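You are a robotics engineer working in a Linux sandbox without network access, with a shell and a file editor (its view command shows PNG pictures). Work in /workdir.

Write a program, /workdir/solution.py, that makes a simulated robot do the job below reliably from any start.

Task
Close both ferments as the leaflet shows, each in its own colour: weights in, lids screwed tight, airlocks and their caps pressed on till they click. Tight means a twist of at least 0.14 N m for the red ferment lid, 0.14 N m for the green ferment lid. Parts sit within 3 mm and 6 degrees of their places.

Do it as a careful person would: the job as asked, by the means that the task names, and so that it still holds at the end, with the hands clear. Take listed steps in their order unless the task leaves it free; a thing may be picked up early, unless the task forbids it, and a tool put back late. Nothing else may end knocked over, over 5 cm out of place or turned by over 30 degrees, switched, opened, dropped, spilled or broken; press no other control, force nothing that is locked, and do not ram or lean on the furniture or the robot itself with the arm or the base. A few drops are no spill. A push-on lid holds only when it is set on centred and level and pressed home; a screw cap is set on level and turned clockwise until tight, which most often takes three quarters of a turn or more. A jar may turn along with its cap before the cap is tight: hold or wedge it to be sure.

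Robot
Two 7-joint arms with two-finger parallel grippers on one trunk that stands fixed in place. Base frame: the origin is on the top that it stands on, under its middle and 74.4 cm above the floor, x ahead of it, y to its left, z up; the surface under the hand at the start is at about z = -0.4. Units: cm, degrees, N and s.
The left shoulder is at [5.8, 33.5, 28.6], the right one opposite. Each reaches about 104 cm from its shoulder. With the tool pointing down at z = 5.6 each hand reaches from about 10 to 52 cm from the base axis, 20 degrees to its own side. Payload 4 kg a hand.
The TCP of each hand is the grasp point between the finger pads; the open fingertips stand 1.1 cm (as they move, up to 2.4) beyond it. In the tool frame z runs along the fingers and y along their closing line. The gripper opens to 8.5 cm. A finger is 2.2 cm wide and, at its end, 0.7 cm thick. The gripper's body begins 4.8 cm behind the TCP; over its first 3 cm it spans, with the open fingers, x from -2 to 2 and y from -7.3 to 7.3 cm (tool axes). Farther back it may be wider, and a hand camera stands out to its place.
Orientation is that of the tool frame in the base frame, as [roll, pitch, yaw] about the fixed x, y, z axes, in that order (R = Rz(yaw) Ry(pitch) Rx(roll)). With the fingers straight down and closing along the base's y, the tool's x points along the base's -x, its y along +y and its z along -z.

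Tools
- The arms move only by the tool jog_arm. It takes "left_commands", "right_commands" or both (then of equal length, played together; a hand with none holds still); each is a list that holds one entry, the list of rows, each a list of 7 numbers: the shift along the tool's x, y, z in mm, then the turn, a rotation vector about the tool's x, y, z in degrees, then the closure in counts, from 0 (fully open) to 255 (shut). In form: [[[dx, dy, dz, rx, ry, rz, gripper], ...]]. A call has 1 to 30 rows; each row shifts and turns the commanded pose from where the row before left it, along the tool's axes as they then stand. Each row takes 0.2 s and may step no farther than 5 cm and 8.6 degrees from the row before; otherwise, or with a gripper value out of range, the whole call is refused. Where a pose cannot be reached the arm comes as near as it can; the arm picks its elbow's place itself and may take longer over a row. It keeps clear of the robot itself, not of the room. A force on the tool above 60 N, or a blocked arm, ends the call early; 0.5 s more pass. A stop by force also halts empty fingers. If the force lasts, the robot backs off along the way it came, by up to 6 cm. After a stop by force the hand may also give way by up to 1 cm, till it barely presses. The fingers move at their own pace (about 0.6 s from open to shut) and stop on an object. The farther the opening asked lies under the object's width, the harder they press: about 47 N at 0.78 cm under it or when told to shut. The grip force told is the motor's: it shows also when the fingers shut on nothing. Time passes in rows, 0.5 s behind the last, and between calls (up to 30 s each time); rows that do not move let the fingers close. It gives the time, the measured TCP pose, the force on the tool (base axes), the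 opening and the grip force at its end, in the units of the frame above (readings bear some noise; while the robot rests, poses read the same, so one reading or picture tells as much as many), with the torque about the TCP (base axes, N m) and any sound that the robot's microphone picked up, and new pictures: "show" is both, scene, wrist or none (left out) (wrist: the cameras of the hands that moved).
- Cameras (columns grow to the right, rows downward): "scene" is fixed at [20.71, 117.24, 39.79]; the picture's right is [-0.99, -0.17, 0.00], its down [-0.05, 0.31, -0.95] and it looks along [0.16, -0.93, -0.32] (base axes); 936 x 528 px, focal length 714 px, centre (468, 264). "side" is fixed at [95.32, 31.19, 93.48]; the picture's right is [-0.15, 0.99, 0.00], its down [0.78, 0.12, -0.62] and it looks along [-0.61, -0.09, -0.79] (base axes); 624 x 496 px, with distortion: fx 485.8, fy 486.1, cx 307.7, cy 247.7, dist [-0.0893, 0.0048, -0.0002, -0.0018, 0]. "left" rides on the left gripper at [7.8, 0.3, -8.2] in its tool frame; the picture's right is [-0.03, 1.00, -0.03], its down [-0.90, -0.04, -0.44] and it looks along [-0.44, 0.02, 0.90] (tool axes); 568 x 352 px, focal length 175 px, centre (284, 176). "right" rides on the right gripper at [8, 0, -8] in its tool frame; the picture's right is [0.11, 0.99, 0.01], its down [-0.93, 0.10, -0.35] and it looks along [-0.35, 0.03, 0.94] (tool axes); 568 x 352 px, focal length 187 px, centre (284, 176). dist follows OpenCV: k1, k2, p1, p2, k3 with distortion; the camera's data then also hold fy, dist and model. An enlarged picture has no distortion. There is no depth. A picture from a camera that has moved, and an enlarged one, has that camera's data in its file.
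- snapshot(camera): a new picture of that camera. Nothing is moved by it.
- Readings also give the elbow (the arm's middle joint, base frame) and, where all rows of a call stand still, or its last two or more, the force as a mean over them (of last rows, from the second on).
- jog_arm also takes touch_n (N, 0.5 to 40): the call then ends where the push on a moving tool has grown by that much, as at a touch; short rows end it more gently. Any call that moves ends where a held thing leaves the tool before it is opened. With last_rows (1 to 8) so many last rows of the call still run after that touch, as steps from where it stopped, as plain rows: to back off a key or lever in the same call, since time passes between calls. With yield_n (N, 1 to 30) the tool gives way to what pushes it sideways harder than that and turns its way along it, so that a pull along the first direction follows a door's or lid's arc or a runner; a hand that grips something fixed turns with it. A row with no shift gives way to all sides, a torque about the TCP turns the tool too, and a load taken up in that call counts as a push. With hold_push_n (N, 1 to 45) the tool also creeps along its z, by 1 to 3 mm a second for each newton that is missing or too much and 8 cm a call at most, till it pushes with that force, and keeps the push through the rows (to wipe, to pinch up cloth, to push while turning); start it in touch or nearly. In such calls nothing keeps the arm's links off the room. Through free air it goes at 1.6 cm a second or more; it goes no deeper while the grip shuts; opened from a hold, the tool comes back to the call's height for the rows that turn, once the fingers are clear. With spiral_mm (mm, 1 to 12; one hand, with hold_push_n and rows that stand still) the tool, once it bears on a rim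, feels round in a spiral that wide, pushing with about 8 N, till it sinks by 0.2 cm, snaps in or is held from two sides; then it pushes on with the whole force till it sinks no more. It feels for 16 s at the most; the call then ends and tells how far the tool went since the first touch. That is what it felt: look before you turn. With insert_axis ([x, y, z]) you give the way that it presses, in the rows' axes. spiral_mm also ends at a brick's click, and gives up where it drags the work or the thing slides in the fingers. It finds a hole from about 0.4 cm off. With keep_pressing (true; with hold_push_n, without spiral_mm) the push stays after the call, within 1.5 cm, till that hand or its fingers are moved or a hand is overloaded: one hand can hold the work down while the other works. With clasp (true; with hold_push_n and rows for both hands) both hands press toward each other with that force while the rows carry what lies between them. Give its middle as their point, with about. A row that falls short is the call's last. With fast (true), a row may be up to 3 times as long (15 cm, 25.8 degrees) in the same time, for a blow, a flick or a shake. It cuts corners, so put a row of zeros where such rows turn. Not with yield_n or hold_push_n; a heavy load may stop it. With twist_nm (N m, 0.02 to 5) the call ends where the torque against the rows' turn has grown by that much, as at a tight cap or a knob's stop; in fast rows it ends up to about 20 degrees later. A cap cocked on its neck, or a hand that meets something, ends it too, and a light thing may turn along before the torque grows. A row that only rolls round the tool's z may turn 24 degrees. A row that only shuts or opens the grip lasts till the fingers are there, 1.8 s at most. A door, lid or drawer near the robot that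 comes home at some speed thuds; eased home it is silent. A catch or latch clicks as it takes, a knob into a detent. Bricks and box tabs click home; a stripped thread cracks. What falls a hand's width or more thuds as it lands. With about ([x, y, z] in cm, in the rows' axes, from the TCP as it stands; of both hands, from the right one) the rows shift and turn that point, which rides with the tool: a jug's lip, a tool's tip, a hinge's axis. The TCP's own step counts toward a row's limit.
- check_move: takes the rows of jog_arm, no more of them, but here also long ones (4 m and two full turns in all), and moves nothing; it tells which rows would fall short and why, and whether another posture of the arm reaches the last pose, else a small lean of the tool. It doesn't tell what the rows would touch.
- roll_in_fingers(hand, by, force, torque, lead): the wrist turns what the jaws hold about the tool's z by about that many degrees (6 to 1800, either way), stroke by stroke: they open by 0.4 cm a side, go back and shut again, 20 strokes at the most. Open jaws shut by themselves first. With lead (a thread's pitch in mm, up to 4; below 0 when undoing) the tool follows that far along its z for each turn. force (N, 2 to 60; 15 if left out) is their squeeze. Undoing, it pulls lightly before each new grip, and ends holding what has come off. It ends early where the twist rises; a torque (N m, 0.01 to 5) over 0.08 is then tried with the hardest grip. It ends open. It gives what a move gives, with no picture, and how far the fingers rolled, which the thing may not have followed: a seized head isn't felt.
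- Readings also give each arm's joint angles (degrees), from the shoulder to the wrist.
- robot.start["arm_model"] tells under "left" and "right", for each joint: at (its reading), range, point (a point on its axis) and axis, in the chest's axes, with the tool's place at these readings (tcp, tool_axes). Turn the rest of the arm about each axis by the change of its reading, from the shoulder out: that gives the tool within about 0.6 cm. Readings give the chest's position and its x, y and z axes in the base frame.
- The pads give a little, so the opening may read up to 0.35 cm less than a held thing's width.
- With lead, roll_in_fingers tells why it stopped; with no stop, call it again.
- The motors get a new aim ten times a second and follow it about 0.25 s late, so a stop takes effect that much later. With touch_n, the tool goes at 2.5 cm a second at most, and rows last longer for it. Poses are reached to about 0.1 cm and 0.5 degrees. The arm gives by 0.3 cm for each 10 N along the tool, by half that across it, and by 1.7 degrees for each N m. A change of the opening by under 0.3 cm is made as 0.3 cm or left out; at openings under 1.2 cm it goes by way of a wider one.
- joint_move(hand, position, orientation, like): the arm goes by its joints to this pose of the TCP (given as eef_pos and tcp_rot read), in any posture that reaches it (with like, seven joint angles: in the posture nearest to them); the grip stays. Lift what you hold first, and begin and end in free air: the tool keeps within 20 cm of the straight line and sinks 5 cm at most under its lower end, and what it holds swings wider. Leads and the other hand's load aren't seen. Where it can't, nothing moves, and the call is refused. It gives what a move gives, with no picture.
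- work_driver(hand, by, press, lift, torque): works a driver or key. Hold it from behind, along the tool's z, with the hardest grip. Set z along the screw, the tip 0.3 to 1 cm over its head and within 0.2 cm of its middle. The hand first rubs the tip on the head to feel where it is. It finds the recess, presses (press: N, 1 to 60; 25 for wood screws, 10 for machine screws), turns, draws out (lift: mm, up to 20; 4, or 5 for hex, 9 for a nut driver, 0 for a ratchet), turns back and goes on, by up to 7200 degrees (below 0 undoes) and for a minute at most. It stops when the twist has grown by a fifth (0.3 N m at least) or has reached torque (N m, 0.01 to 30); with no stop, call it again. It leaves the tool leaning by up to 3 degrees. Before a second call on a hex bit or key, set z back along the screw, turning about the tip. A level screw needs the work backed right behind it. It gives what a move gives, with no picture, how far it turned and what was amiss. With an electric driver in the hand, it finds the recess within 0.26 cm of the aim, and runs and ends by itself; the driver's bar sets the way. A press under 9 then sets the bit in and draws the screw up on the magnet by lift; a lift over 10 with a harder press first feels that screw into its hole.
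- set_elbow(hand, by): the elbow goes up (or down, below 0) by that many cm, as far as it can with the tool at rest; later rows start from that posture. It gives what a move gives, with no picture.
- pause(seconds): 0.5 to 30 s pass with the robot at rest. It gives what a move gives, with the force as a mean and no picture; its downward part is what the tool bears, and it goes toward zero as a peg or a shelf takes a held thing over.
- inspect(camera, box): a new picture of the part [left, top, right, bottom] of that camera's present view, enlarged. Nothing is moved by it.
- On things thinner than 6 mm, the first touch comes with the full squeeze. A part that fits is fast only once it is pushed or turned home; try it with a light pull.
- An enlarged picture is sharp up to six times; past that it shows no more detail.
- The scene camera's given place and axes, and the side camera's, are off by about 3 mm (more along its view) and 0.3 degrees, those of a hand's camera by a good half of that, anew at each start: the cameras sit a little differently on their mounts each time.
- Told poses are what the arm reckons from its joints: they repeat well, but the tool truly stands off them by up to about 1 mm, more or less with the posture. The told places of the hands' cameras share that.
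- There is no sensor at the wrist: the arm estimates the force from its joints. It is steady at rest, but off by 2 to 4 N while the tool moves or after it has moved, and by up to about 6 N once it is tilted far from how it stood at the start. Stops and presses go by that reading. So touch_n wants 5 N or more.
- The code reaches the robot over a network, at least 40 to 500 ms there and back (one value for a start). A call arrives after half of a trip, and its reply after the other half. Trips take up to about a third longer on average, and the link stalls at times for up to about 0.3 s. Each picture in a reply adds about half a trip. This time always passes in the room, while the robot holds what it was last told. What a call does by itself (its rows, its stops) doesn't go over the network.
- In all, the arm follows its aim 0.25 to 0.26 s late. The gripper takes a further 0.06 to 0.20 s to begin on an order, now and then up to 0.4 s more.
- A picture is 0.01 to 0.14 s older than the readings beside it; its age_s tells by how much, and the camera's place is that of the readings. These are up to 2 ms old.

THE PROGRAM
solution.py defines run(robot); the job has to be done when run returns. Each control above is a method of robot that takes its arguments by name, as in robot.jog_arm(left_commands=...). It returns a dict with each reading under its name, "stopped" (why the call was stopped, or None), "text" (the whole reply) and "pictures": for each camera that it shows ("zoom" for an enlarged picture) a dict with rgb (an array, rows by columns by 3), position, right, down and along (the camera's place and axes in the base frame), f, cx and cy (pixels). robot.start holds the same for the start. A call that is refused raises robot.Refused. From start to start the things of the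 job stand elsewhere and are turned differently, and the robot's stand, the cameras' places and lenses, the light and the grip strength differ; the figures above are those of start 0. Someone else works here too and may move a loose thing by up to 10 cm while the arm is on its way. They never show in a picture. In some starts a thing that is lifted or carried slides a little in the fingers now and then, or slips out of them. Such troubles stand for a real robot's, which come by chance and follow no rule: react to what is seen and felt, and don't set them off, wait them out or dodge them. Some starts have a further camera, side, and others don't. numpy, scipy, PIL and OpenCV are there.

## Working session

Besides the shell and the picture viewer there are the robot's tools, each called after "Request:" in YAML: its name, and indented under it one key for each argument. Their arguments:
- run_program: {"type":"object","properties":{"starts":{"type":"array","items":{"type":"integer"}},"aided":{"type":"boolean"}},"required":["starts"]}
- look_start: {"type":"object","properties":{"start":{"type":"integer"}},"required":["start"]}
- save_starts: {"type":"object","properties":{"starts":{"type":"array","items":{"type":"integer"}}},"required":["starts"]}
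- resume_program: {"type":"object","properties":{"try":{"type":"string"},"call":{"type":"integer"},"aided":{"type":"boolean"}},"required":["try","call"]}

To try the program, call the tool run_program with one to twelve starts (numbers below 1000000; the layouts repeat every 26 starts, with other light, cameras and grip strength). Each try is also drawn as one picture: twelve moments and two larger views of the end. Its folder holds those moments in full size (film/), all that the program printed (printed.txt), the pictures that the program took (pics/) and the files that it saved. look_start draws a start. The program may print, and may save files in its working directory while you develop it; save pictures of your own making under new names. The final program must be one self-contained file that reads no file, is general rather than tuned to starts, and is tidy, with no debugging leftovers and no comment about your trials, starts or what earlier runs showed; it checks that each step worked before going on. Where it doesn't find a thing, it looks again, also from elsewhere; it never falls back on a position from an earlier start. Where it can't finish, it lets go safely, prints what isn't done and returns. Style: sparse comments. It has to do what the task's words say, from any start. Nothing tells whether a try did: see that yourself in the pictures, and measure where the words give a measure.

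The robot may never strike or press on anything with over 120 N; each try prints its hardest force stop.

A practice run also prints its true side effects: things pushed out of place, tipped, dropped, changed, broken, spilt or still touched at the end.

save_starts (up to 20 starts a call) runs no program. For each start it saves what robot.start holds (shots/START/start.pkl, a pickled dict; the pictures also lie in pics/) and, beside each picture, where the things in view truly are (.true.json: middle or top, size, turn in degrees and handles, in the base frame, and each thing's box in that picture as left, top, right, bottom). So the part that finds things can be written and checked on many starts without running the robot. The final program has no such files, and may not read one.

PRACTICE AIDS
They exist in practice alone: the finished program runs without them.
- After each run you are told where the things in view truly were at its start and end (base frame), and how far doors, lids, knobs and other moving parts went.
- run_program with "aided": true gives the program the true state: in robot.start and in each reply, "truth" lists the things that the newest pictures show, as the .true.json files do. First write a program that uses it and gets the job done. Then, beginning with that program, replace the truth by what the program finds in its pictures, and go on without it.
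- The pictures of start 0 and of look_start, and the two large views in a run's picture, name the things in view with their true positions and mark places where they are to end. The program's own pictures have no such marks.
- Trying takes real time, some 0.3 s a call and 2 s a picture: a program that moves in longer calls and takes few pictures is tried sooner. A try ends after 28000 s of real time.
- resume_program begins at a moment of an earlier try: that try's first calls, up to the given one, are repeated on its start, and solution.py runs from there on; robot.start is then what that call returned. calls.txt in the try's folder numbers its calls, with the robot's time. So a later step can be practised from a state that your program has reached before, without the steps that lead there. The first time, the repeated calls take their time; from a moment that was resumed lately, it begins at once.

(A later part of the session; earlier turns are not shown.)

```bash
cd /workdir && cat src/30_world.py src/50_plan.py
```

```text
# ---------------------------------------------------------------- what is where

BENCH = ((2, 64), (-76, 82))
COLOURS = ('red', 'green')
ARM_POST = Round([(7, -2, 1), (5.2, 0, 21), (6.5, 21, 36)])
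MAST = [(Round([(8, -2, 12)]), ORIGIN), (Round([(3, 0, 80)]), Pose(10 * UP, turn(Y, -16)))]
# Each kind of part: what carries it, the height of its foot on that, and how far it slides in.
SEATS = {
    'jar': (None, 0.2, 1.9),
    'weight': ('jar', 7.83, 3.67),
    'lid': ('jar', 10.22, 1.28),
    'airlock': ('lid', 0.78, 1.22),
    'bell': ('airlock', 3.22, 5.28),
    'cap': ('airlock', 7.67, 0.83),
}


@dataclass(eq=False)
class Part:
    kind: str
    ferment: str
    pose: Pose = None
    fitted: bool = False
    astray: bool = False
    tries: int = 0
    false_places: list = field(default_factory=list)
    bumps: list = field(default_factory=list)

    @property
    def shape(self):
        return SHAPES[self.kind]

    @property
    def colour(self):
        return 'pale' if self.kind in ('weight', 'bell') else self.ferment

    @property
    def entry(self):
        return SEATS[self.kind][2]

    @property
    def middle(self):
        return self.pose.at(self.shape.height / 2)

    @property
    def lies_either_way(self):
        """Whether its ends can't be told apart from above."""
        return self.kind in ('jar', 'bell', 'cap') and abs(self.pose.axis[2]) < 0.5

    def __str__(self):
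        return f"{self.ferment} ferment's {self.kind}"


class World:
    """The table, the stand, the boards, the parts, and all other things as a field of distances."""

    CELL, CORNER, SIZE = 0.7, np.array([-10, -95, -3]), (140, 272, 60)

    def __init__(self, shoulders):
        self.parts = {(colour, kind): Part(kind, colour) for kind in SHAPES for colour in COLOURS}
        self.posts = [(ARM_POST, Pose(at_height(shoulder, 0))) for shoulder in shoulders] + MAST
        self.table, self.stand, self.boards = 0, None, []
        self.sockets = {}
        self.clutter = np.full(self.SIZE, 50, np.float32)

    def ring(self, colour):
        return self.stand @ self.sockets[colour][0]

    def carrier(self, part):
        return self.parts.get((part.ferment, SEATS[part.kind][0]))

    def stack(self, colour):
        return [part for part in self.parts.values() if part.fitted and part.ferment == colour]

    def seat(self, part):
        carrier = self.carrier(part)
        return (carrier.pose if carrier else self.ring(part.ferment)) @ Pose(SEATS[part.kind][1] * UP)

    def read_furniture(self, views):
        stands = find_slabs(STAND, views, BENCH, (-0.9, 0.1), 3)
        if not stands or stands[0].match < 0.4:
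            raise Setback('the stand is not in sight')

        def redder_first(stand):
            labels = np.array([(stand @ place).place(LABEL) for place, _ in STAND.sockets])
            hues = [sample(view.hues()[0], view.project(labels)).mean(1) for view in views if view.shows(labels).all()]
            return sum(first - second for first, second in hues)

        ways = [stands[0].pose @ Pose(np.zeros(3), turn(UP, yaw)) for yaw in (0, 180)]
        ways[1] = ways[1].shifted(ways[0].place(RING_MIDDLE)[0] - ways[1].place(RING_MIDDLE)[0])
        self.stand = refine(STAND, max(ways, key=lambda way: abs(redder_first(way))), views, LEVEL).pose
        self.sockets = dict(zip(COLOURS, STAND.sockets[::1 if redder_first(self.stand) > 0 else -1]))
        self.table = self.stand.p[2]
        self.boards = []
        for fit in find_slabs(BOARD, views, BENCH, [self.table], 7):
            apart = all(norm(fit.pose.p - slab.p) > 12 for slab in [self.stand, *self.boards])
            if apart and fit.match > 0.45 and tint_of(BOARD, fit.pose, 'pale', views) < 0.3:
                self.boards.append(Pose(at_height(fit.pose.p, self.table), fit.pose.rot))
        del self.boards[len(COLOURS):]
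        for part in self.parts.values():
            if part.fitted:
                part.pose = self.seat(part)

    def perches(self):
        """The tops of what is on the stand, where a falling part may come to rest."""
        for colour in COLOURS:
            tops = [part.pose.at(part.shape.height) for part in self.stack(colour)]
            yield max([self.ring(colour).at(RING.height), *tops], key=lambda top: top[2])

    def sinking(self, shape, pose):
        """How deep a part at this pose would be in the table or a board."""
        under = at_height(pose.at(shape.height / 2), self.table + THICK / 2)
        on_board = any(BOARD.distance(board.inverse().place(under[None]))[0] < -0.5 for board in self.boards)
        return self.table + on_board * THICK * (abs(pose.axis[2]) > 0.95) + shape.underside(pose.axis) - pose.p[2]

    def seek(self, part, views, area):
        """Search these views for a loose part, away from where the others are."""
        shape, others = part.shape, [other for other in self.parts.values() if other.pose and other is not part]

        def doubt(place):
            taken = any(other.shape.distance(other.pose.inverse().place(place[None]))[0] < 0.1 for other in others)
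            refuted = sum(norm(place - false) < 2 for false in part.false_places)
            remote = min(norm((place - slab.p)[:2]) for slab in [self.stand, *self.boards])
            return taken + 0.12 * refuted + 0.015 * max(remote - 20, 0) * (not part.tries)

        def merit(result):
            score, fit = result
            overturned = fit.pose.axis[2] < -0.2 and area is BENCH and not part.tries
            unlikely = overturned + ramp(self.sinking(shape, fit.pose), 0.4, 1.2)
            return score - doubt(fit.pose.at(shape.height / 2)) - 0.2 * unlikely

        zones = [(area, self.table)]
        if part.tries:
            zones += [(top[:2, None] + [-5, 5], top[2] - THICK) for top in self.perches()]
        results = [result for zone in zones for result in search(shape, part.colour, views, *zone, doubt)]
        if not results:
            return Fit(None, 0)
        rough = max(results, key=merit)[1]
        return max(rough, polish(shape, rough.pose, nearest_views(views, rough.pose.at(shape.height / 2))))

    def read_parts(self, views):
        loose = [part for part in self.parts.values() if not part.fitted]
        for part in loose:
            part.pose = None
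        for kind in ('lid', 'weight', 'cap', 'jar', 'airlock', 'bell'):
            pair = [part for part in loose if part.kind == kind]
            for part in pair:
                best = Fit(None, 0.75 * part.shape.sure)
                for area in [BENCH, *(board.p[:2, None] + [-17, 17] for board in self.boards)]:
                    if best.match < 1.1 * part.shape.sure:
                        best = max(best, self.seek(part, views, area))
                part.pose = best.pose
            if len(pair) == 2 and all(part.colour == 'pale' and part.pose for part in pair):
                first, second = pair
                if (first.pose.p - second.pose.p) @ (self.ring(first.ferment).p - self.ring(second.ferment).p) < 0:
                    first.pose, second.pose = second.pose, first.pose
        for part in loose:
            part.astray = not part.pose or part.pose.axis[2] < -0.2

    def read_clutter(self, clouds):
        """Raise obstacles from these clouds of surface points; a small one has to show in two of them."""
        self.clutter[:] = 50
        counts = np.zeros(self.SIZE, np.float32)
        footprints = []
        for points in clouds:
            points = points[points[:, 2] > self.table + 1]
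            beside_stand = STAND.distance(self.stand.inverse().place(points) * [1, 1, 0]) > 0
            points = points[beside_stand & (self.gaps(points, floor=False) > 2)]
            cells = np.rint((points - self.CORNER) / self.CELL).astype(int)
            cells = cells[((cells >= 0) & (cells < self.SIZE)).all(1)]
            np.add.at(counts, tuple(cells.T), 1)
            footprints.append(tuple(cells.T[:2]))
        solid = (counts > 0) & (27 * ndimage.uniform_filter(counts, 3) > 5.5)
        levels = np.arange(self.SIZE[2])
        tops = ndimage.grey_closing((solid * levels).max(2), (3, 9))
        patches, count = ndimage.label(tops, np.ones((3, 3)))
        witnesses = sum(np.bincount(patches[cells], minlength=count + 1) > 9 for cells in footprints)
        tops[(np.bincount(patches.ravel()) < np.where(witnesses > 1, 12, 100))[patches]] = 0
        free = levels >= tops[..., None] + (tops[..., None] > 0)
        outside, inside = (np.float32(ndimage.distance_transform_edt(side, self.CELL)) for side in (free, ~free))
        self.clutter = np.where(free, outside, self.CELL - inside)

    def gaps(self, points, without=(), floor=True, posts=True):
        """The distance from each point to the nearest thing, as far as 6 cm."""
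        flat = points.reshape(-1, 3)
        cells = (flat - self.CORNER) / self.CELL
        gaps = np.minimum(ndimage.map_coordinates(self.clutter, cells.T, order=1, mode='nearest'), 6)
        if floor:
            gaps = np.minimum(gaps, flat[:, 2] - self.table)
        bodies = [(part.shape, part.pose) for part in self.parts.values() if part.pose and part not in without]
        bodies += [(STAND, self.stand)] * bool(self.stand) + [(BOARD, board) for board in self.boards]
        for shape, pose in bodies + self.posts * posts:
            corners = pose.place(shape.cloud)
            near = ((flat > corners.min(0) - 6) & (flat < corners.max(0) + 6)).all(1)
            gaps[near] = np.minimum(gaps[near], shape.distance(pose.inverse().place(flat[near])))
        return gaps.reshape(points.shape[:-1])

    def hides(self, points, eyes, without):
        """Which points lie behind other parts, for each of the eyes."""
        hidden = np.zeros((len(eyes), len(points)), bool)
        for part in self.parts.values():
            if part.pose and part not in without:
                into = part.pose.inverse()
                hidden |= part.shape.hides(into.place(points), into.place(eyes)[:, None], part.shape.body)
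        return hidden
# ---------------------------------------------------------------- choosing grasps and ways

YAWS = np.arange(0, 360, 15)
DETOUR, TOO_COSTLY = 3, 7


@dataclass
class Grasp:
    """A way to hold a part: `held` is its pose in the tool frame; direct ones allow fitting it."""
    held: Pose
    width: float
    direct: bool
    cost: float


def grasps(kind, width, height, depth, leans, direct, cost=0.0):
    """Grasps with the axis, at this height, lying depth behind the fingertips and leaning off the tool."""
    found = []
    for lean in {wrap(sign * lean) for lean in leans for sign in (1, -1)}:
        tool = Pose(height * UP, DOWN @ turn(Y, lean)).advanced(depth - reach(width))
        if SHAPES[kind].distance(tool.place(np.vstack(tool_blocks(width)[8:]))).min() > 0.4:
            found.append(Grasp(tool.inverse(), width, direct, cost + 0.5 * min(abs(lean) / 60, 1.5)))
    return found


GRASPS = {
    'jar': (grasps('jar', 6.0, 7.2, 0, [0], True) + grasps('jar', 6.0, 7.8, 1.3, [15, 30, 45], True, 0.4)
            + grasps('jar', 6.0, 6.8, 1.3, range(45, 95, 9), True, 0.3)
            + grasps('jar', 6.0, 5.5, 1.3, range(45, 95, 9), True)
            + grasps('jar', 6.0, 3.0, 1.3, [90, 120, 140], False)),
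    'weight': (grasps('weight', 1.38, 1.75, 0, [0], True) + grasps('weight', 1.38, 2.3, 0.5, [20, 40, 60], False)
               + grasps('weight', 4.3, 0.6, 0.4, range(0, 181, 20), False, 0.3)),
    'lid': grasps('lid', 6.1, 0.3, 0, [0], True) + grasps('lid', 6.1, 0.9, 0.4, range(20, 181, 10), False),
    'airlock': (grasps('airlock', 3.2, 5.5, 0, [0], True) + grasps('airlock', 3.2, 6.0, 0.9, range(15, 91, 15), True)
                + grasps('airlock', 3.2, 4.2, 0.9, [70, 90], True, 0.6)
                + grasps('airlock', 3.2, 7.4, 0.9, [50, 70, 90], True, 0.6)
                + grasps('airlock', 3.2, 5.5, 0.25, [90], False)
                + grasps('airlock', 3.2, 3.6, 0.7, [90, 105, 125, 145], False)),
    'bell': (grasps('bell', 2.1, 2.6, 0, [0], True) + grasps('bell', 2.1, 3.1, 0.6, range(15, 91, 15), True)
             + grasps('bell', 2.1, 3.0, 0.3, [45, 60], True, 0.3)
             + grasps('bell', 2.1, 1.2, 0.6, [90, 115, 140], False)),
    'cap': grasps('cap', 3.82, 0.3, 0, [0], True) + grasps('cap', 3.82, 0.7, 0.2, range(20, 181, 10), False),
}
# The tilts at which a part may be set down: up to 55 degrees it settles upright, at 90 it stays lying.
RESTS = {'jar': (0, 8, 90), 'weight': (0, 15, 30, 45, 55), 'lid': (0, 15, 30, 45, 55, 90),
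         'airlock': (90,), 'bell': (0, 8, 90), 'cap': (0, 15, 30, 45, 90)}


@dataclass
class Pick:
    hand: Hand
    grasp: Grasp
    tool: Pose
    opening: float
    cost: float
    rest: Pose = None

    @property
    def hover(self):
        return self.tool.advanced(-8)

    def __lt__(self, other):
        return self.cost < other.cost


def pinch(gaps, wanted, weight):
    """The cost of gaps that are narrower than wanted; steep once they close."""
    cost = weight * np.maximum(1 - gaps / wanted, 0) ** 2 + 10 * np.maximum(-gaps, 0)
    return cost.max(-1) + 2 * cost.mean(-1)


def crowding(world, tools, opening, without=()):
    """The cost of how near the tool comes to things at each of these poses."""
    blocks = tool_blocks(opening)
    gaps, fingers = world.gaps(tools.place(np.vstack(blocks)), without), sum(map(len, blocks[:4]))
    return pinch(gaps[..., :fingers], 0.5, 1.2) + pinch(gaps[..., fingers:], 2.5, 3)


def effort(hand, tools, also=()):
    """The cost of reaching each pose, and the poses in `also` from it in the same posture."""
    chain = hand.chain
    postures = chain.easiest(tools)
    strains = [chain.strain(postures)] + [chain.strain(chain.nearest(other, postures)) for other in also]
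    bulges = tools.place(np.array([chain.wrist, chain.wrist / 2, 0.6 * hand.mount.p]))
    beside_other = pinch(norm(bulges[..., :2] - chain.shoulder[:2] * [1, -1]) - 12, 13, 1.6)
    at_mast = 10 * ramp(-bearing((bulges[:, 0] - chain.shoulder) * hand.mirror), 92, 102)
    return np.max(strains, axis=0) + beside_other + at_mast + np.abs(postures - hand.posture).max(1) / 700


def placings(world, hand, part, held, width, targets, rise):
    """The least cost and its tool pose for bringing a held part down from `rise` to any of the targets."""
    tools = targets @ held.inverse()
    costs = effort(hand, tools, [tools.shifted(rise * UP), tools.advanced(-6)])
    able = costs < max(costs.min() + 2, TOO_COSTLY)
    costs[~able] = np.inf
    if able.any():
        without = [other for other in world.parts.values() if other is part or other.fitted
                   and other.kind != 'lid' and norm((other.pose.p - targets.p[0])[:2]) < 1]
        costs[able] += np.maximum(crowding(world, tools[able], width + 1, without),
                                  crowding(world, tools[able].advanced(-5), width + 1, without))
    return costs.min(), tools[costs.argmin()]


def goal_of(world, part, held, width):
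    """Where the part is let go: on its seat, or as near it as the fingers can follow."""
    seat = world.seat(part)
    if part.kind != 'bell':
        return seat
    free_length = held.inverse().place(tool_blocks(width)[0])[:, 2].min()
    return seat.advanced(part.entry - free_length + 0.15)


def fitting(world, hand, part, held, width):
    """The cost and the tool pose of the best way to bring a held part to its seat."""
    return placings(world, hand, part, held, width, goal_of(world, part, held, width).spun(YAWS), part.entry + 5)


def picks(world, hands, part, pose, direct):
    """For each hand and grasp, the best way to take the part at this pose; the cheapest first."""
    found = []
    for hand, grasp in itertools.product(hands, GRASPS[part.kind]):
        if direct and not grasp.direct:
            continue
        tools = Pose(pose.p, any_frame(pose.axis)).spun(YAWS) @ grasp.held.inverse()
        costs = grasp.cost + effort(hand, tools, [tools.advanced(-8), tools.shifted(8 * UP)])
        costs += 2 * tools.rot[:, 2, 1] ** 2 + 0.004 * norm(pose.p - hand.chain.shoulder)
        able = (costs < TOO_COSTLY) & (tools.axis[:, 2] < 0.1)
        if able.any():
            tools, options = tools[able], []
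            costs = costs[able] + crowding(world, tools, grasp.width, [part]) / 2
            for bump in part.bumps:
                costs += ramp(norm(tools.place(fingertips(grasp.width)) - bump).min(1), 2, 0)
            for slack, price in ((2.2, 0), (1.1, 0.3), (0.45, 1.1)):
                opening = grasp.width + slack
                way = [crowding(world, tools.advanced(-back), opening, [part]) for back in (0, 3, 8)]
                total = costs + price + 0.3 * slack * len(part.bumps) + np.max(way, axis=0)
                options.append(Pick(hand, grasp, tools[total.argmin()], opening, total.min()))
            found.append(min(options))
    return sorted(found)


def direct_pick(world, hands, part, pose):
    """The best pick that takes the part from this pose straight to its seat."""
    best = Pick(None, None, None, 0, 4 * TOO_COSTLY)
    for pick in picks(world, hands, part, pose, True):
        if pick < best:
            pick.cost += fitting(world, pick.hand, part, pick.grasp.held, pick.grasp.width)[0]
            best = min(best, pick)
    return best


def free_spots(world, hand, part):
    """Level places with room to set the part down, each with the cost of going on from there."""
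    hands = [hand, hand.other]
    groups = [board.place(grid(np.arange(-8, 9, 2), np.arange(-5, 6, 2), [THICK])) for board in world.boards]
    groups += [world.stand.place(grid(side * np.arange(0, 25, 3), np.arange(-18, 19, 3), [0])) for side in (1, -1)]
    chosen = []
    for spots in groups:
        around = world.gaps(spots[:, None] + np.vstack([circle(r, 3, 8) for r in (1, 3, 5)]), [part]).min(1)
        tools = Pose(spots + 3 * UP, DOWN)[:, None].spun(YAWS[::6])
        strains = np.sort([effort(one, tools.flat).reshape(len(spots), -1).min(1) for one in hands], axis=0)
        room = around + 0.2 * world.gaps(spots + 6 * UP, [part]) - 0.02 * np.abs(spots[:, 0] - 34)
        # One place for the nearer hand, and one that both reach.
        merits = np.where(around > 2, room - strains, -np.inf)
        for i in {merit.argmax() for merit in merits if np.isfinite(merit.max())}:
            chosen.append((spots[i], direct_pick(world, hands, part, Pose(spots[i])).cost))
    return chosen


def resting_place(world, hand, part, held, width, spots):
    """The cost, tool pose and final pose of the best way to set a held part down."""
    options, prices = [(np.inf, None, None)], {tilt: tilt / 25 for tilt in RESTS[part.kind]}
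    if part.pose.axis[2] < -0.2:
        # Failing all else, an overturned part is moved as it lies to where there is room to right it.
        prices[angle(part.pose.axis, UP)] = TOO_COSTLY + DETOUR
    for (spot, onward), tilt in itertools.product(spots, prices):
        for rot in turn(Y, [tilt, -tilt][:1 + (tilt > 0)]):
            local = Pose(at_height(-rot[:, 2] * part.shape.height / 2, part.shape.underside(rot[:, 2])), rot)
            cost, tool = placings(world, hand, part, held, width, Pose(spot).spun(YAWS) @ local, 8)
            cost += onward + prices[tilt] + 0.005 * norm(spot - part.pose.p)
            options.append((cost, tool, tool @ held if tilt >= 90 else Pose(spot)))
    return min(options, key=lambda option: option[0])


def choose_pick(world, hands, part):
    """The best pick from which the part can be fitted, or else be set down to be taken anew."""
    best = direct_pick(world, hands, part, part.pose)
    if best.cost > DETOUR + 1:
        spots = free_spots(world, hands[0], part)
        for pick in picks(world, hands, part, part.pose, False)[:12]:
            cost, _, pick.rest = resting_place(world, pick.hand, part, pick.grasp.held, pick.grasp.width, spots)
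            pick.cost += cost + DETOUR
            best = min(best, pick)
    if best.hand is None:
        raise Setback(f'no way to take the {part}')
    return best


def paced(chain, knots):
    """Postures from knot to knot, straight in the joints and a row apart."""
    fine = np.vstack([np.linspace(a, b, 40) for a, b in itertools.pairwise(knots)])
    poses = chain.forward(fine)
    steps = poses[:-1].inverse() @ poses[1:]
    rows = np.maximum(norm(steps.p) / 4, np.degrees(Rotation.from_matrix(steps.rot).magnitude()) / 7)
    clock = np.concatenate([[0], np.cumsum(rows + 1e-6)])
    ticks = np.linspace(0, clock[-1], int(clock[-1]) + 2)
    return np.stack([np.interp(ticks, clock, joint) for joint in fine.T], 1)


def clearance(world, hand, postures, without=()):
    """How near the arm and its load come to anything in each posture."""
    spine = hand.chain.spine(postures)
    other_arm = hand.other.chain.spine(hand.other.read('joint angles')[None])[0]
    return np.min([world.gaps(hand.chain.forward(postures).place(hand.cloud), [hand.part, *without]).min(1),
                   world.gaps(spine[:, 8:16]).min(1) - 4,
                   norm(spine[:, :, None] - other_arm).min((1, 2)) - 12.5], axis=0)


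def route(world, hand, posture):
    """Postures that lead to this one, raised and drawn in as far as things require."""
    options = []
    for span, top in itertools.product((100, 55, 40), world.table + np.array([0, 14, 20, 27, 35, 45])):
        corners = [hand.chain.raised(end, top, span) for end in (hand.posture, posture)]
        postures = paced(hand.chain, [hand.posture, *corners, posture])
        gaps = clearance(world, hand, postures)[1:-1, None]
        cramped = np.sum(pinch(gaps, 3.5, 3) + pinch(gaps, 1, 30))
        options.append((cramped + 0.1 * len(postures), postures))
        if cramped < 0.1:
            break
    postures = min(options, key=lambda option: option[0])[1]
    gaps = clearance(world, hand, postures, [part for part in world.parts.values() if part.astray])
    if gaps.min() < min(gaps[0] - 0.2, np.clip(gaps[-1] - 0.2, -0.5, 0.3)):
        raise Setback(f'no free way for the {hand.side} hand')
    return postures


def turning_room(world, hand, lid, way=1):
    """How far the tool can turn over the lid: clockwise, or with way = -1 back."""
    steps = np.arange(5, 161 - way * hand.roll, 5)
    body = np.vstack(tool_blocks(OPEN)[6:-1])
    swept = hand.pose.spun(way * np.r_[0, steps]).place(body)
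    gaps = world.gaps(swept, [lid, *world.stack(lid.ferment)], posts=False).min(1)
    room = 5 * np.cumprod(gaps[1:] > min(gaps[0] - 0.1, 0.7)).sum()
    down = [0, 0, 10 * (hand.pose.p - world.seat(lid).at(3))[2], 0, 0, 0]
    turns = hand.playable([down] + [[0, 0, 0, 0, 0, 15 * way]] * (room // 15 + 2)) - 1
    return np.clip(15 * turns - 10, 0, room)


def overlooks(hand, point, rings):
    """Tool poses, fingers down, that have the camera on these rings (radius, height) over the point."""
    eyes = point + np.vstack([circle(radius, height, 8) for radius, height in rings])
    tools = Pose(eyes)[:, None] @ ORIGIN.spun(YAWS[::3]) @ Pose(np.zeros(3), DOWN) @ Pose(-hand.mount.p)
    return tools.flat


def vantages(world, hand, shape, pose, tools, count, without, endwise):
    """Tool poses, out of these, from which the shape is best seen from different sides, or endwise its foot."""
    points = pose.place(shape.ring_points)
    eyes = (tools @ hand.mount).p
    seen = np.mean(hand.would_see(tools, points) & ~world.hides(points, eyes, without), axis=1)
    costs = effort(hand, tools) + 0.02 * norm(tools.p - tools.p.mean(0)) + 3 * (1 - seen + ramp(seen, 0.3, 0))
    gaps = world.gaps(tools.place(hand.cloud), [hand.part])
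    costs += np.where(gaps.min(1) > 0.8, pinch(gaps, 3, 4), np.inf)
    costs += 3 * endwise * ramp(angle(pose.p - eyes, pose.axis), 60, 80)
    if np.isinf(costs.min()):
        raise Setback(f'no room for the {hand.side} hand to look')
    chosen = []
    for _ in range(count):
        chosen.append(costs.argmin())
        costs += 4 * ramp(angle(eyes - pose.p, eyes[chosen[-1]] - pose.p), 24, 5)
        costs += angle(tools.rot[..., 0], tools.rot[chosen[-1], :, 0]) / 300
    return [tools[i] for i in reversed(chosen)]
```

```bash
cd /workdir && grep -c _wtrack solution.py && ls runs | tail -3
```

```text
3
063_start332
063_start333
063_start334
```

Request:
run_program:
  starts: [327,326,328]
  aided: true

```text
start 327: the program ran to its end; ended at 1046 s after 698 calls; force stops 0; side effects: none; picture: runs/064_start327/film.png
truly, at the start (base frame, cm): ferment stand middle [19.3, -10.4, 1.2], turned -95.0 degrees; chilli jar middle [26.3, 18.0, 6.5], turned 10.0 degrees; pickle weight middle [16.9, 17.8, 2.1], turned -4.0 degrees; airlock bell middle [28.6, 41.6, 2.6], turned -53.0 degrees; gherkin jar middle [30.8, -46.9, 6.5], turned -85.0 degrees; pickle weight middle [21.8, -49.0, 2.1], turned -79.0 degrees; airlock bell middle [25.8, -31.7, 2.6], turned 41.0 degrees; red ferment lid middle [21.4, 26.9, 1.7], turned -111.0 degrees; red airlock middle [27.8, 23.9, 2.3], turned -43.0 degrees; red airlock cap middle [17.8, 41.8, 1.4], turned 29.0 degrees; green ferment lid middle [20.1, -40.1, 1.7], turned -79.0 degrees; green airlock middle [39.1, -27.5, 1.1], turned 180.0 degrees; green airlock cap middle [23.2, -27.4, 1.4], turned -16.0 degrees; ferment leaflet middle [53.5, 33.1, 12.8], turned -91.0 degrees; butter muslin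 middle [56.0, -1.6, 2.7], its own corners [[43.2, 2.2, 3.4], [51.1, -8.7, -0.1], [55.8, -13.1, 1.5], [55.9, -0.9, 6.1]], 28% lying open; enamel tray middle [53.7, -4.6, 0.8], turned -95.0 degrees
truly, at the end (base frame, cm): ferment stand middle [19.3, -10.4, 1.2], turned -95.0 degrees; chilli jar middle [20.0, -4.8, 6.8], turned 16.0 degrees; pickle weight middle [19.9, -4.9, 10.2], turned 85.0 degrees; airlock bell middle [20.0, -4.9, 17.1], turned -114.0 degrees; gherkin jar middle [19.1, -15.9, 6.8], turned -100.0 degrees; pickle weight middle [19.1, -15.9, 10.2], turned -33.0 degrees; airlock bell middle [19.0, -15.9, 17.1], turned 49.0 degrees; red ferment lid middle [20.0, -4.8, 12.2], turned 174.0 degrees; red airlock middle [20.0, -4.8, 16.3], turned -49.0 degrees; red airlock cap middle [20.0, -4.8, 20.3], turned -51.0 degrees; green ferment lid middle [19.1, -15.9, 12.2], turned -125.0 degrees; green airlock middle [19.1, -15.9, 16.3], turned -149.0 degrees; green airlock cap middle [19.1, -15.9, 20.3], turned -20.0 degrees; address label middle [18.4, -91.9, 7.0], turned -91.0 degrees; label feeder middle [21.0, -91.9, 3.3], turned -91.0 degrees; fruit leather box middle [8.4, -86.9, 1.3], turned -124.0 degrees

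start 326: the program ran to its end; ended at 1357 s after 882 calls; force stops 0; side effects: none; picture: runs/064_start326/film.png
truly, at the start (base frame, cm): ferment stand middle [20.6, 9.0, 1.5], turned -51.0 degrees; chilli jar middle [25.9, 41.9, 6.8], turned 102.0 degrees; pickle weight middle [18.0, 40.1, 2.5], turned 165.0 degrees; airlock bell middle [24.4, 60.3, 3.0], turned 146.0 degrees; gherkin jar middle [41.7, -24.8, 6.8], turned -79.0 degrees; pickle weight middle [32.9, -27.7, 2.5], turned -73.0 degrees; airlock bell middle [42.0, -11.7, 3.0], turned -38.0 degrees; red ferment lid middle [20.0, 50.1, 2.1], turned 1.0 degrees; red airlock middle [28.0, 50.7, 2.7], turned -54.0 degrees; red airlock cap middle [12.1, 58.7, 1.7], turned -73.0 degrees; green ferment lid middle [30.4, -19.0, 2.1], turned -73.0 degrees; green airlock middle [39.2, -16.4, 5.3], turned -73.0 degrees; green airlock cap middle [24.3, -11.7, 1.7], turned 142.0 degrees; ferment leaflet middle [49.9, 54.9, 13.1], turned -83.0 degrees; butter muslin middle [52.6, 19.0, 3.0], its own corners [[39.3, 19.0, 3.7], [50.0, 10.8, 0.3], [55.5, 8.0, 1.8], [52.4, 19.6, 6.5]], 28% lying open; enamel tray middle [51.3, 15.4, 1.1], turned -79.0 degrees
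truly, at the end (base frame, cm): ferment stand middle [20.8, 9.1, 1.5], turned -51.0 degrees; chilli jar middle [17.4, 13.7, 7.1], turned 9.0 degrees; pickle weight middle [17.3, 13.7, 10.6], turned 88.0 degrees; airlock bell middle [17.4, 13.7, 17.5], turned 25.0 degrees; gherkin jar middle [24.4, 5.0, 7.1], turned -54.0 degrees; pickle weight middle [24.3, 4.9, 10.6], turned -63.0 degrees; airlock bell middle [24.4, 5.0, 17.5], turned -53.0 degrees; red ferment lid middle [17.4, 13.7, 12.6], turned -135.0 degrees; red airlock middle [17.4, 13.7, 16.6], turned 83.0 degrees; red airlock cap middle [17.4, 13.7, 20.7], turned 100.0 degrees; green ferment lid middle [24.4, 5.0, 12.6], turned -136.0 degrees; green airlock middle [24.4, 5.0, 16.6], turned -64.0 degrees; green airlock cap middle [24.4, 5.0, 20.7], turned 166.0 degrees; little jam jar middle [16.8, -69.5, 3.3], turned -70.0 degrees; little honey jar middle [18.5, -80.4, 3.3], turned -70.0 degrees; mint tea caddy middle [28.7, -77.8, 3.4], turned -88.0 degrees

start 328: the program ran to its end; ended at 971 s after 668 calls; force stops 0; side effects: none; picture: runs/064_start328/film.png
truly, at the start (base frame, cm): ferment stand middle [26.6, -11.5, 1.0], turned -62.0 degrees; chilli jar middle [30.0, 19.6, 6.3], turned 63.0 degrees; pickle weight middle [20.8, 17.7, 1.9], turned 5.0 degrees; airlock bell middle [29.3, 35.3, 2.4], turned -46.0 degrees; gherkin jar middle [40.7, -50.2, 6.3], turned -94.0 degrees; pickle weight middle [31.5, -50.8, 1.9], turned -88.0 degrees; airlock bell middle [41.9, -33.6, 2.4], turned 27.0 degrees; red ferment lid middle [18.9, 26.4, 1.5], turned 168.0 degrees; red airlock middle [32.9, 36.0, 2.1], turned -82.0 degrees; red airlock cap middle [21.3, 37.4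, 1.2], turned -76.0 degrees; green ferment lid middle [31.3, -41.8, 1.5], turned -88.0 degrees; green airlock middle [40.5, -41.5, 4.8], turned -88.0 degrees; green airlock cap middle [32.2, -31.5, 1.2], turned 119.0 degrees; ferment leaflet middle [53.7, 34.2, 12.6], turned -83.0 degrees; chilli board middle [27.0, 28.4, 0.5], turned -83.0 degrees; butter muslin middle [53.6, -3.5, 2.5], its own corners [[41.0, -7.7, 3.4], [53.6, -12.1, -0.2], [59.8, -13.2, 1.4], [53.1, -3.0, 5.9]], 28% lying open
truly, at the end (base frame, cm): ferment stand middle [26.6, -11.5, 1.0], turned -62.0 degrees; chilli jar middle [24.4, -6.3, 6.6], turned 75.0 degrees; pickle weight middle [24.3, -6.4, 10.0], turned 0.0 degrees; airlock bell middle [24.4, -6.3, 17.0], turned -94.0 degrees; gherkin jar middle [29.4, -16.1, 6.6], turned -33.0 degrees; pickle weight middle [29.4, -16.1, 10.0], turned -57.0 degrees; airlock bell middle [29.4, -16.2, 17.0], turned 70.0 degrees; red ferment lid middle [24.4, -6.3, 12.1], turned 86.0 degrees; red airlock middle [24.4, -6.3, 16.1], turned 0.0 degrees; red airlock cap middle [24.4, -6.3, 20.1], turned -109.0 degrees; green ferment lid middle [29.4, -16.1, 12.1], turned 171.0 degrees; green airlock middle [29.4, -16.1, 16.1], turned -46.0 degrees; green airlock cap middle [29.4, -16.1, 20.1], turned 132.0 degrees; fruit leather box middle [21.6, -91.8, 3.8], turned 20.0 degrees; little jam jar middle [14.0, -91.3, 2.7], turned -75.0 degrees; address label middle [37.4, -93.7, 6.8], turned -83.0 degrees
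```

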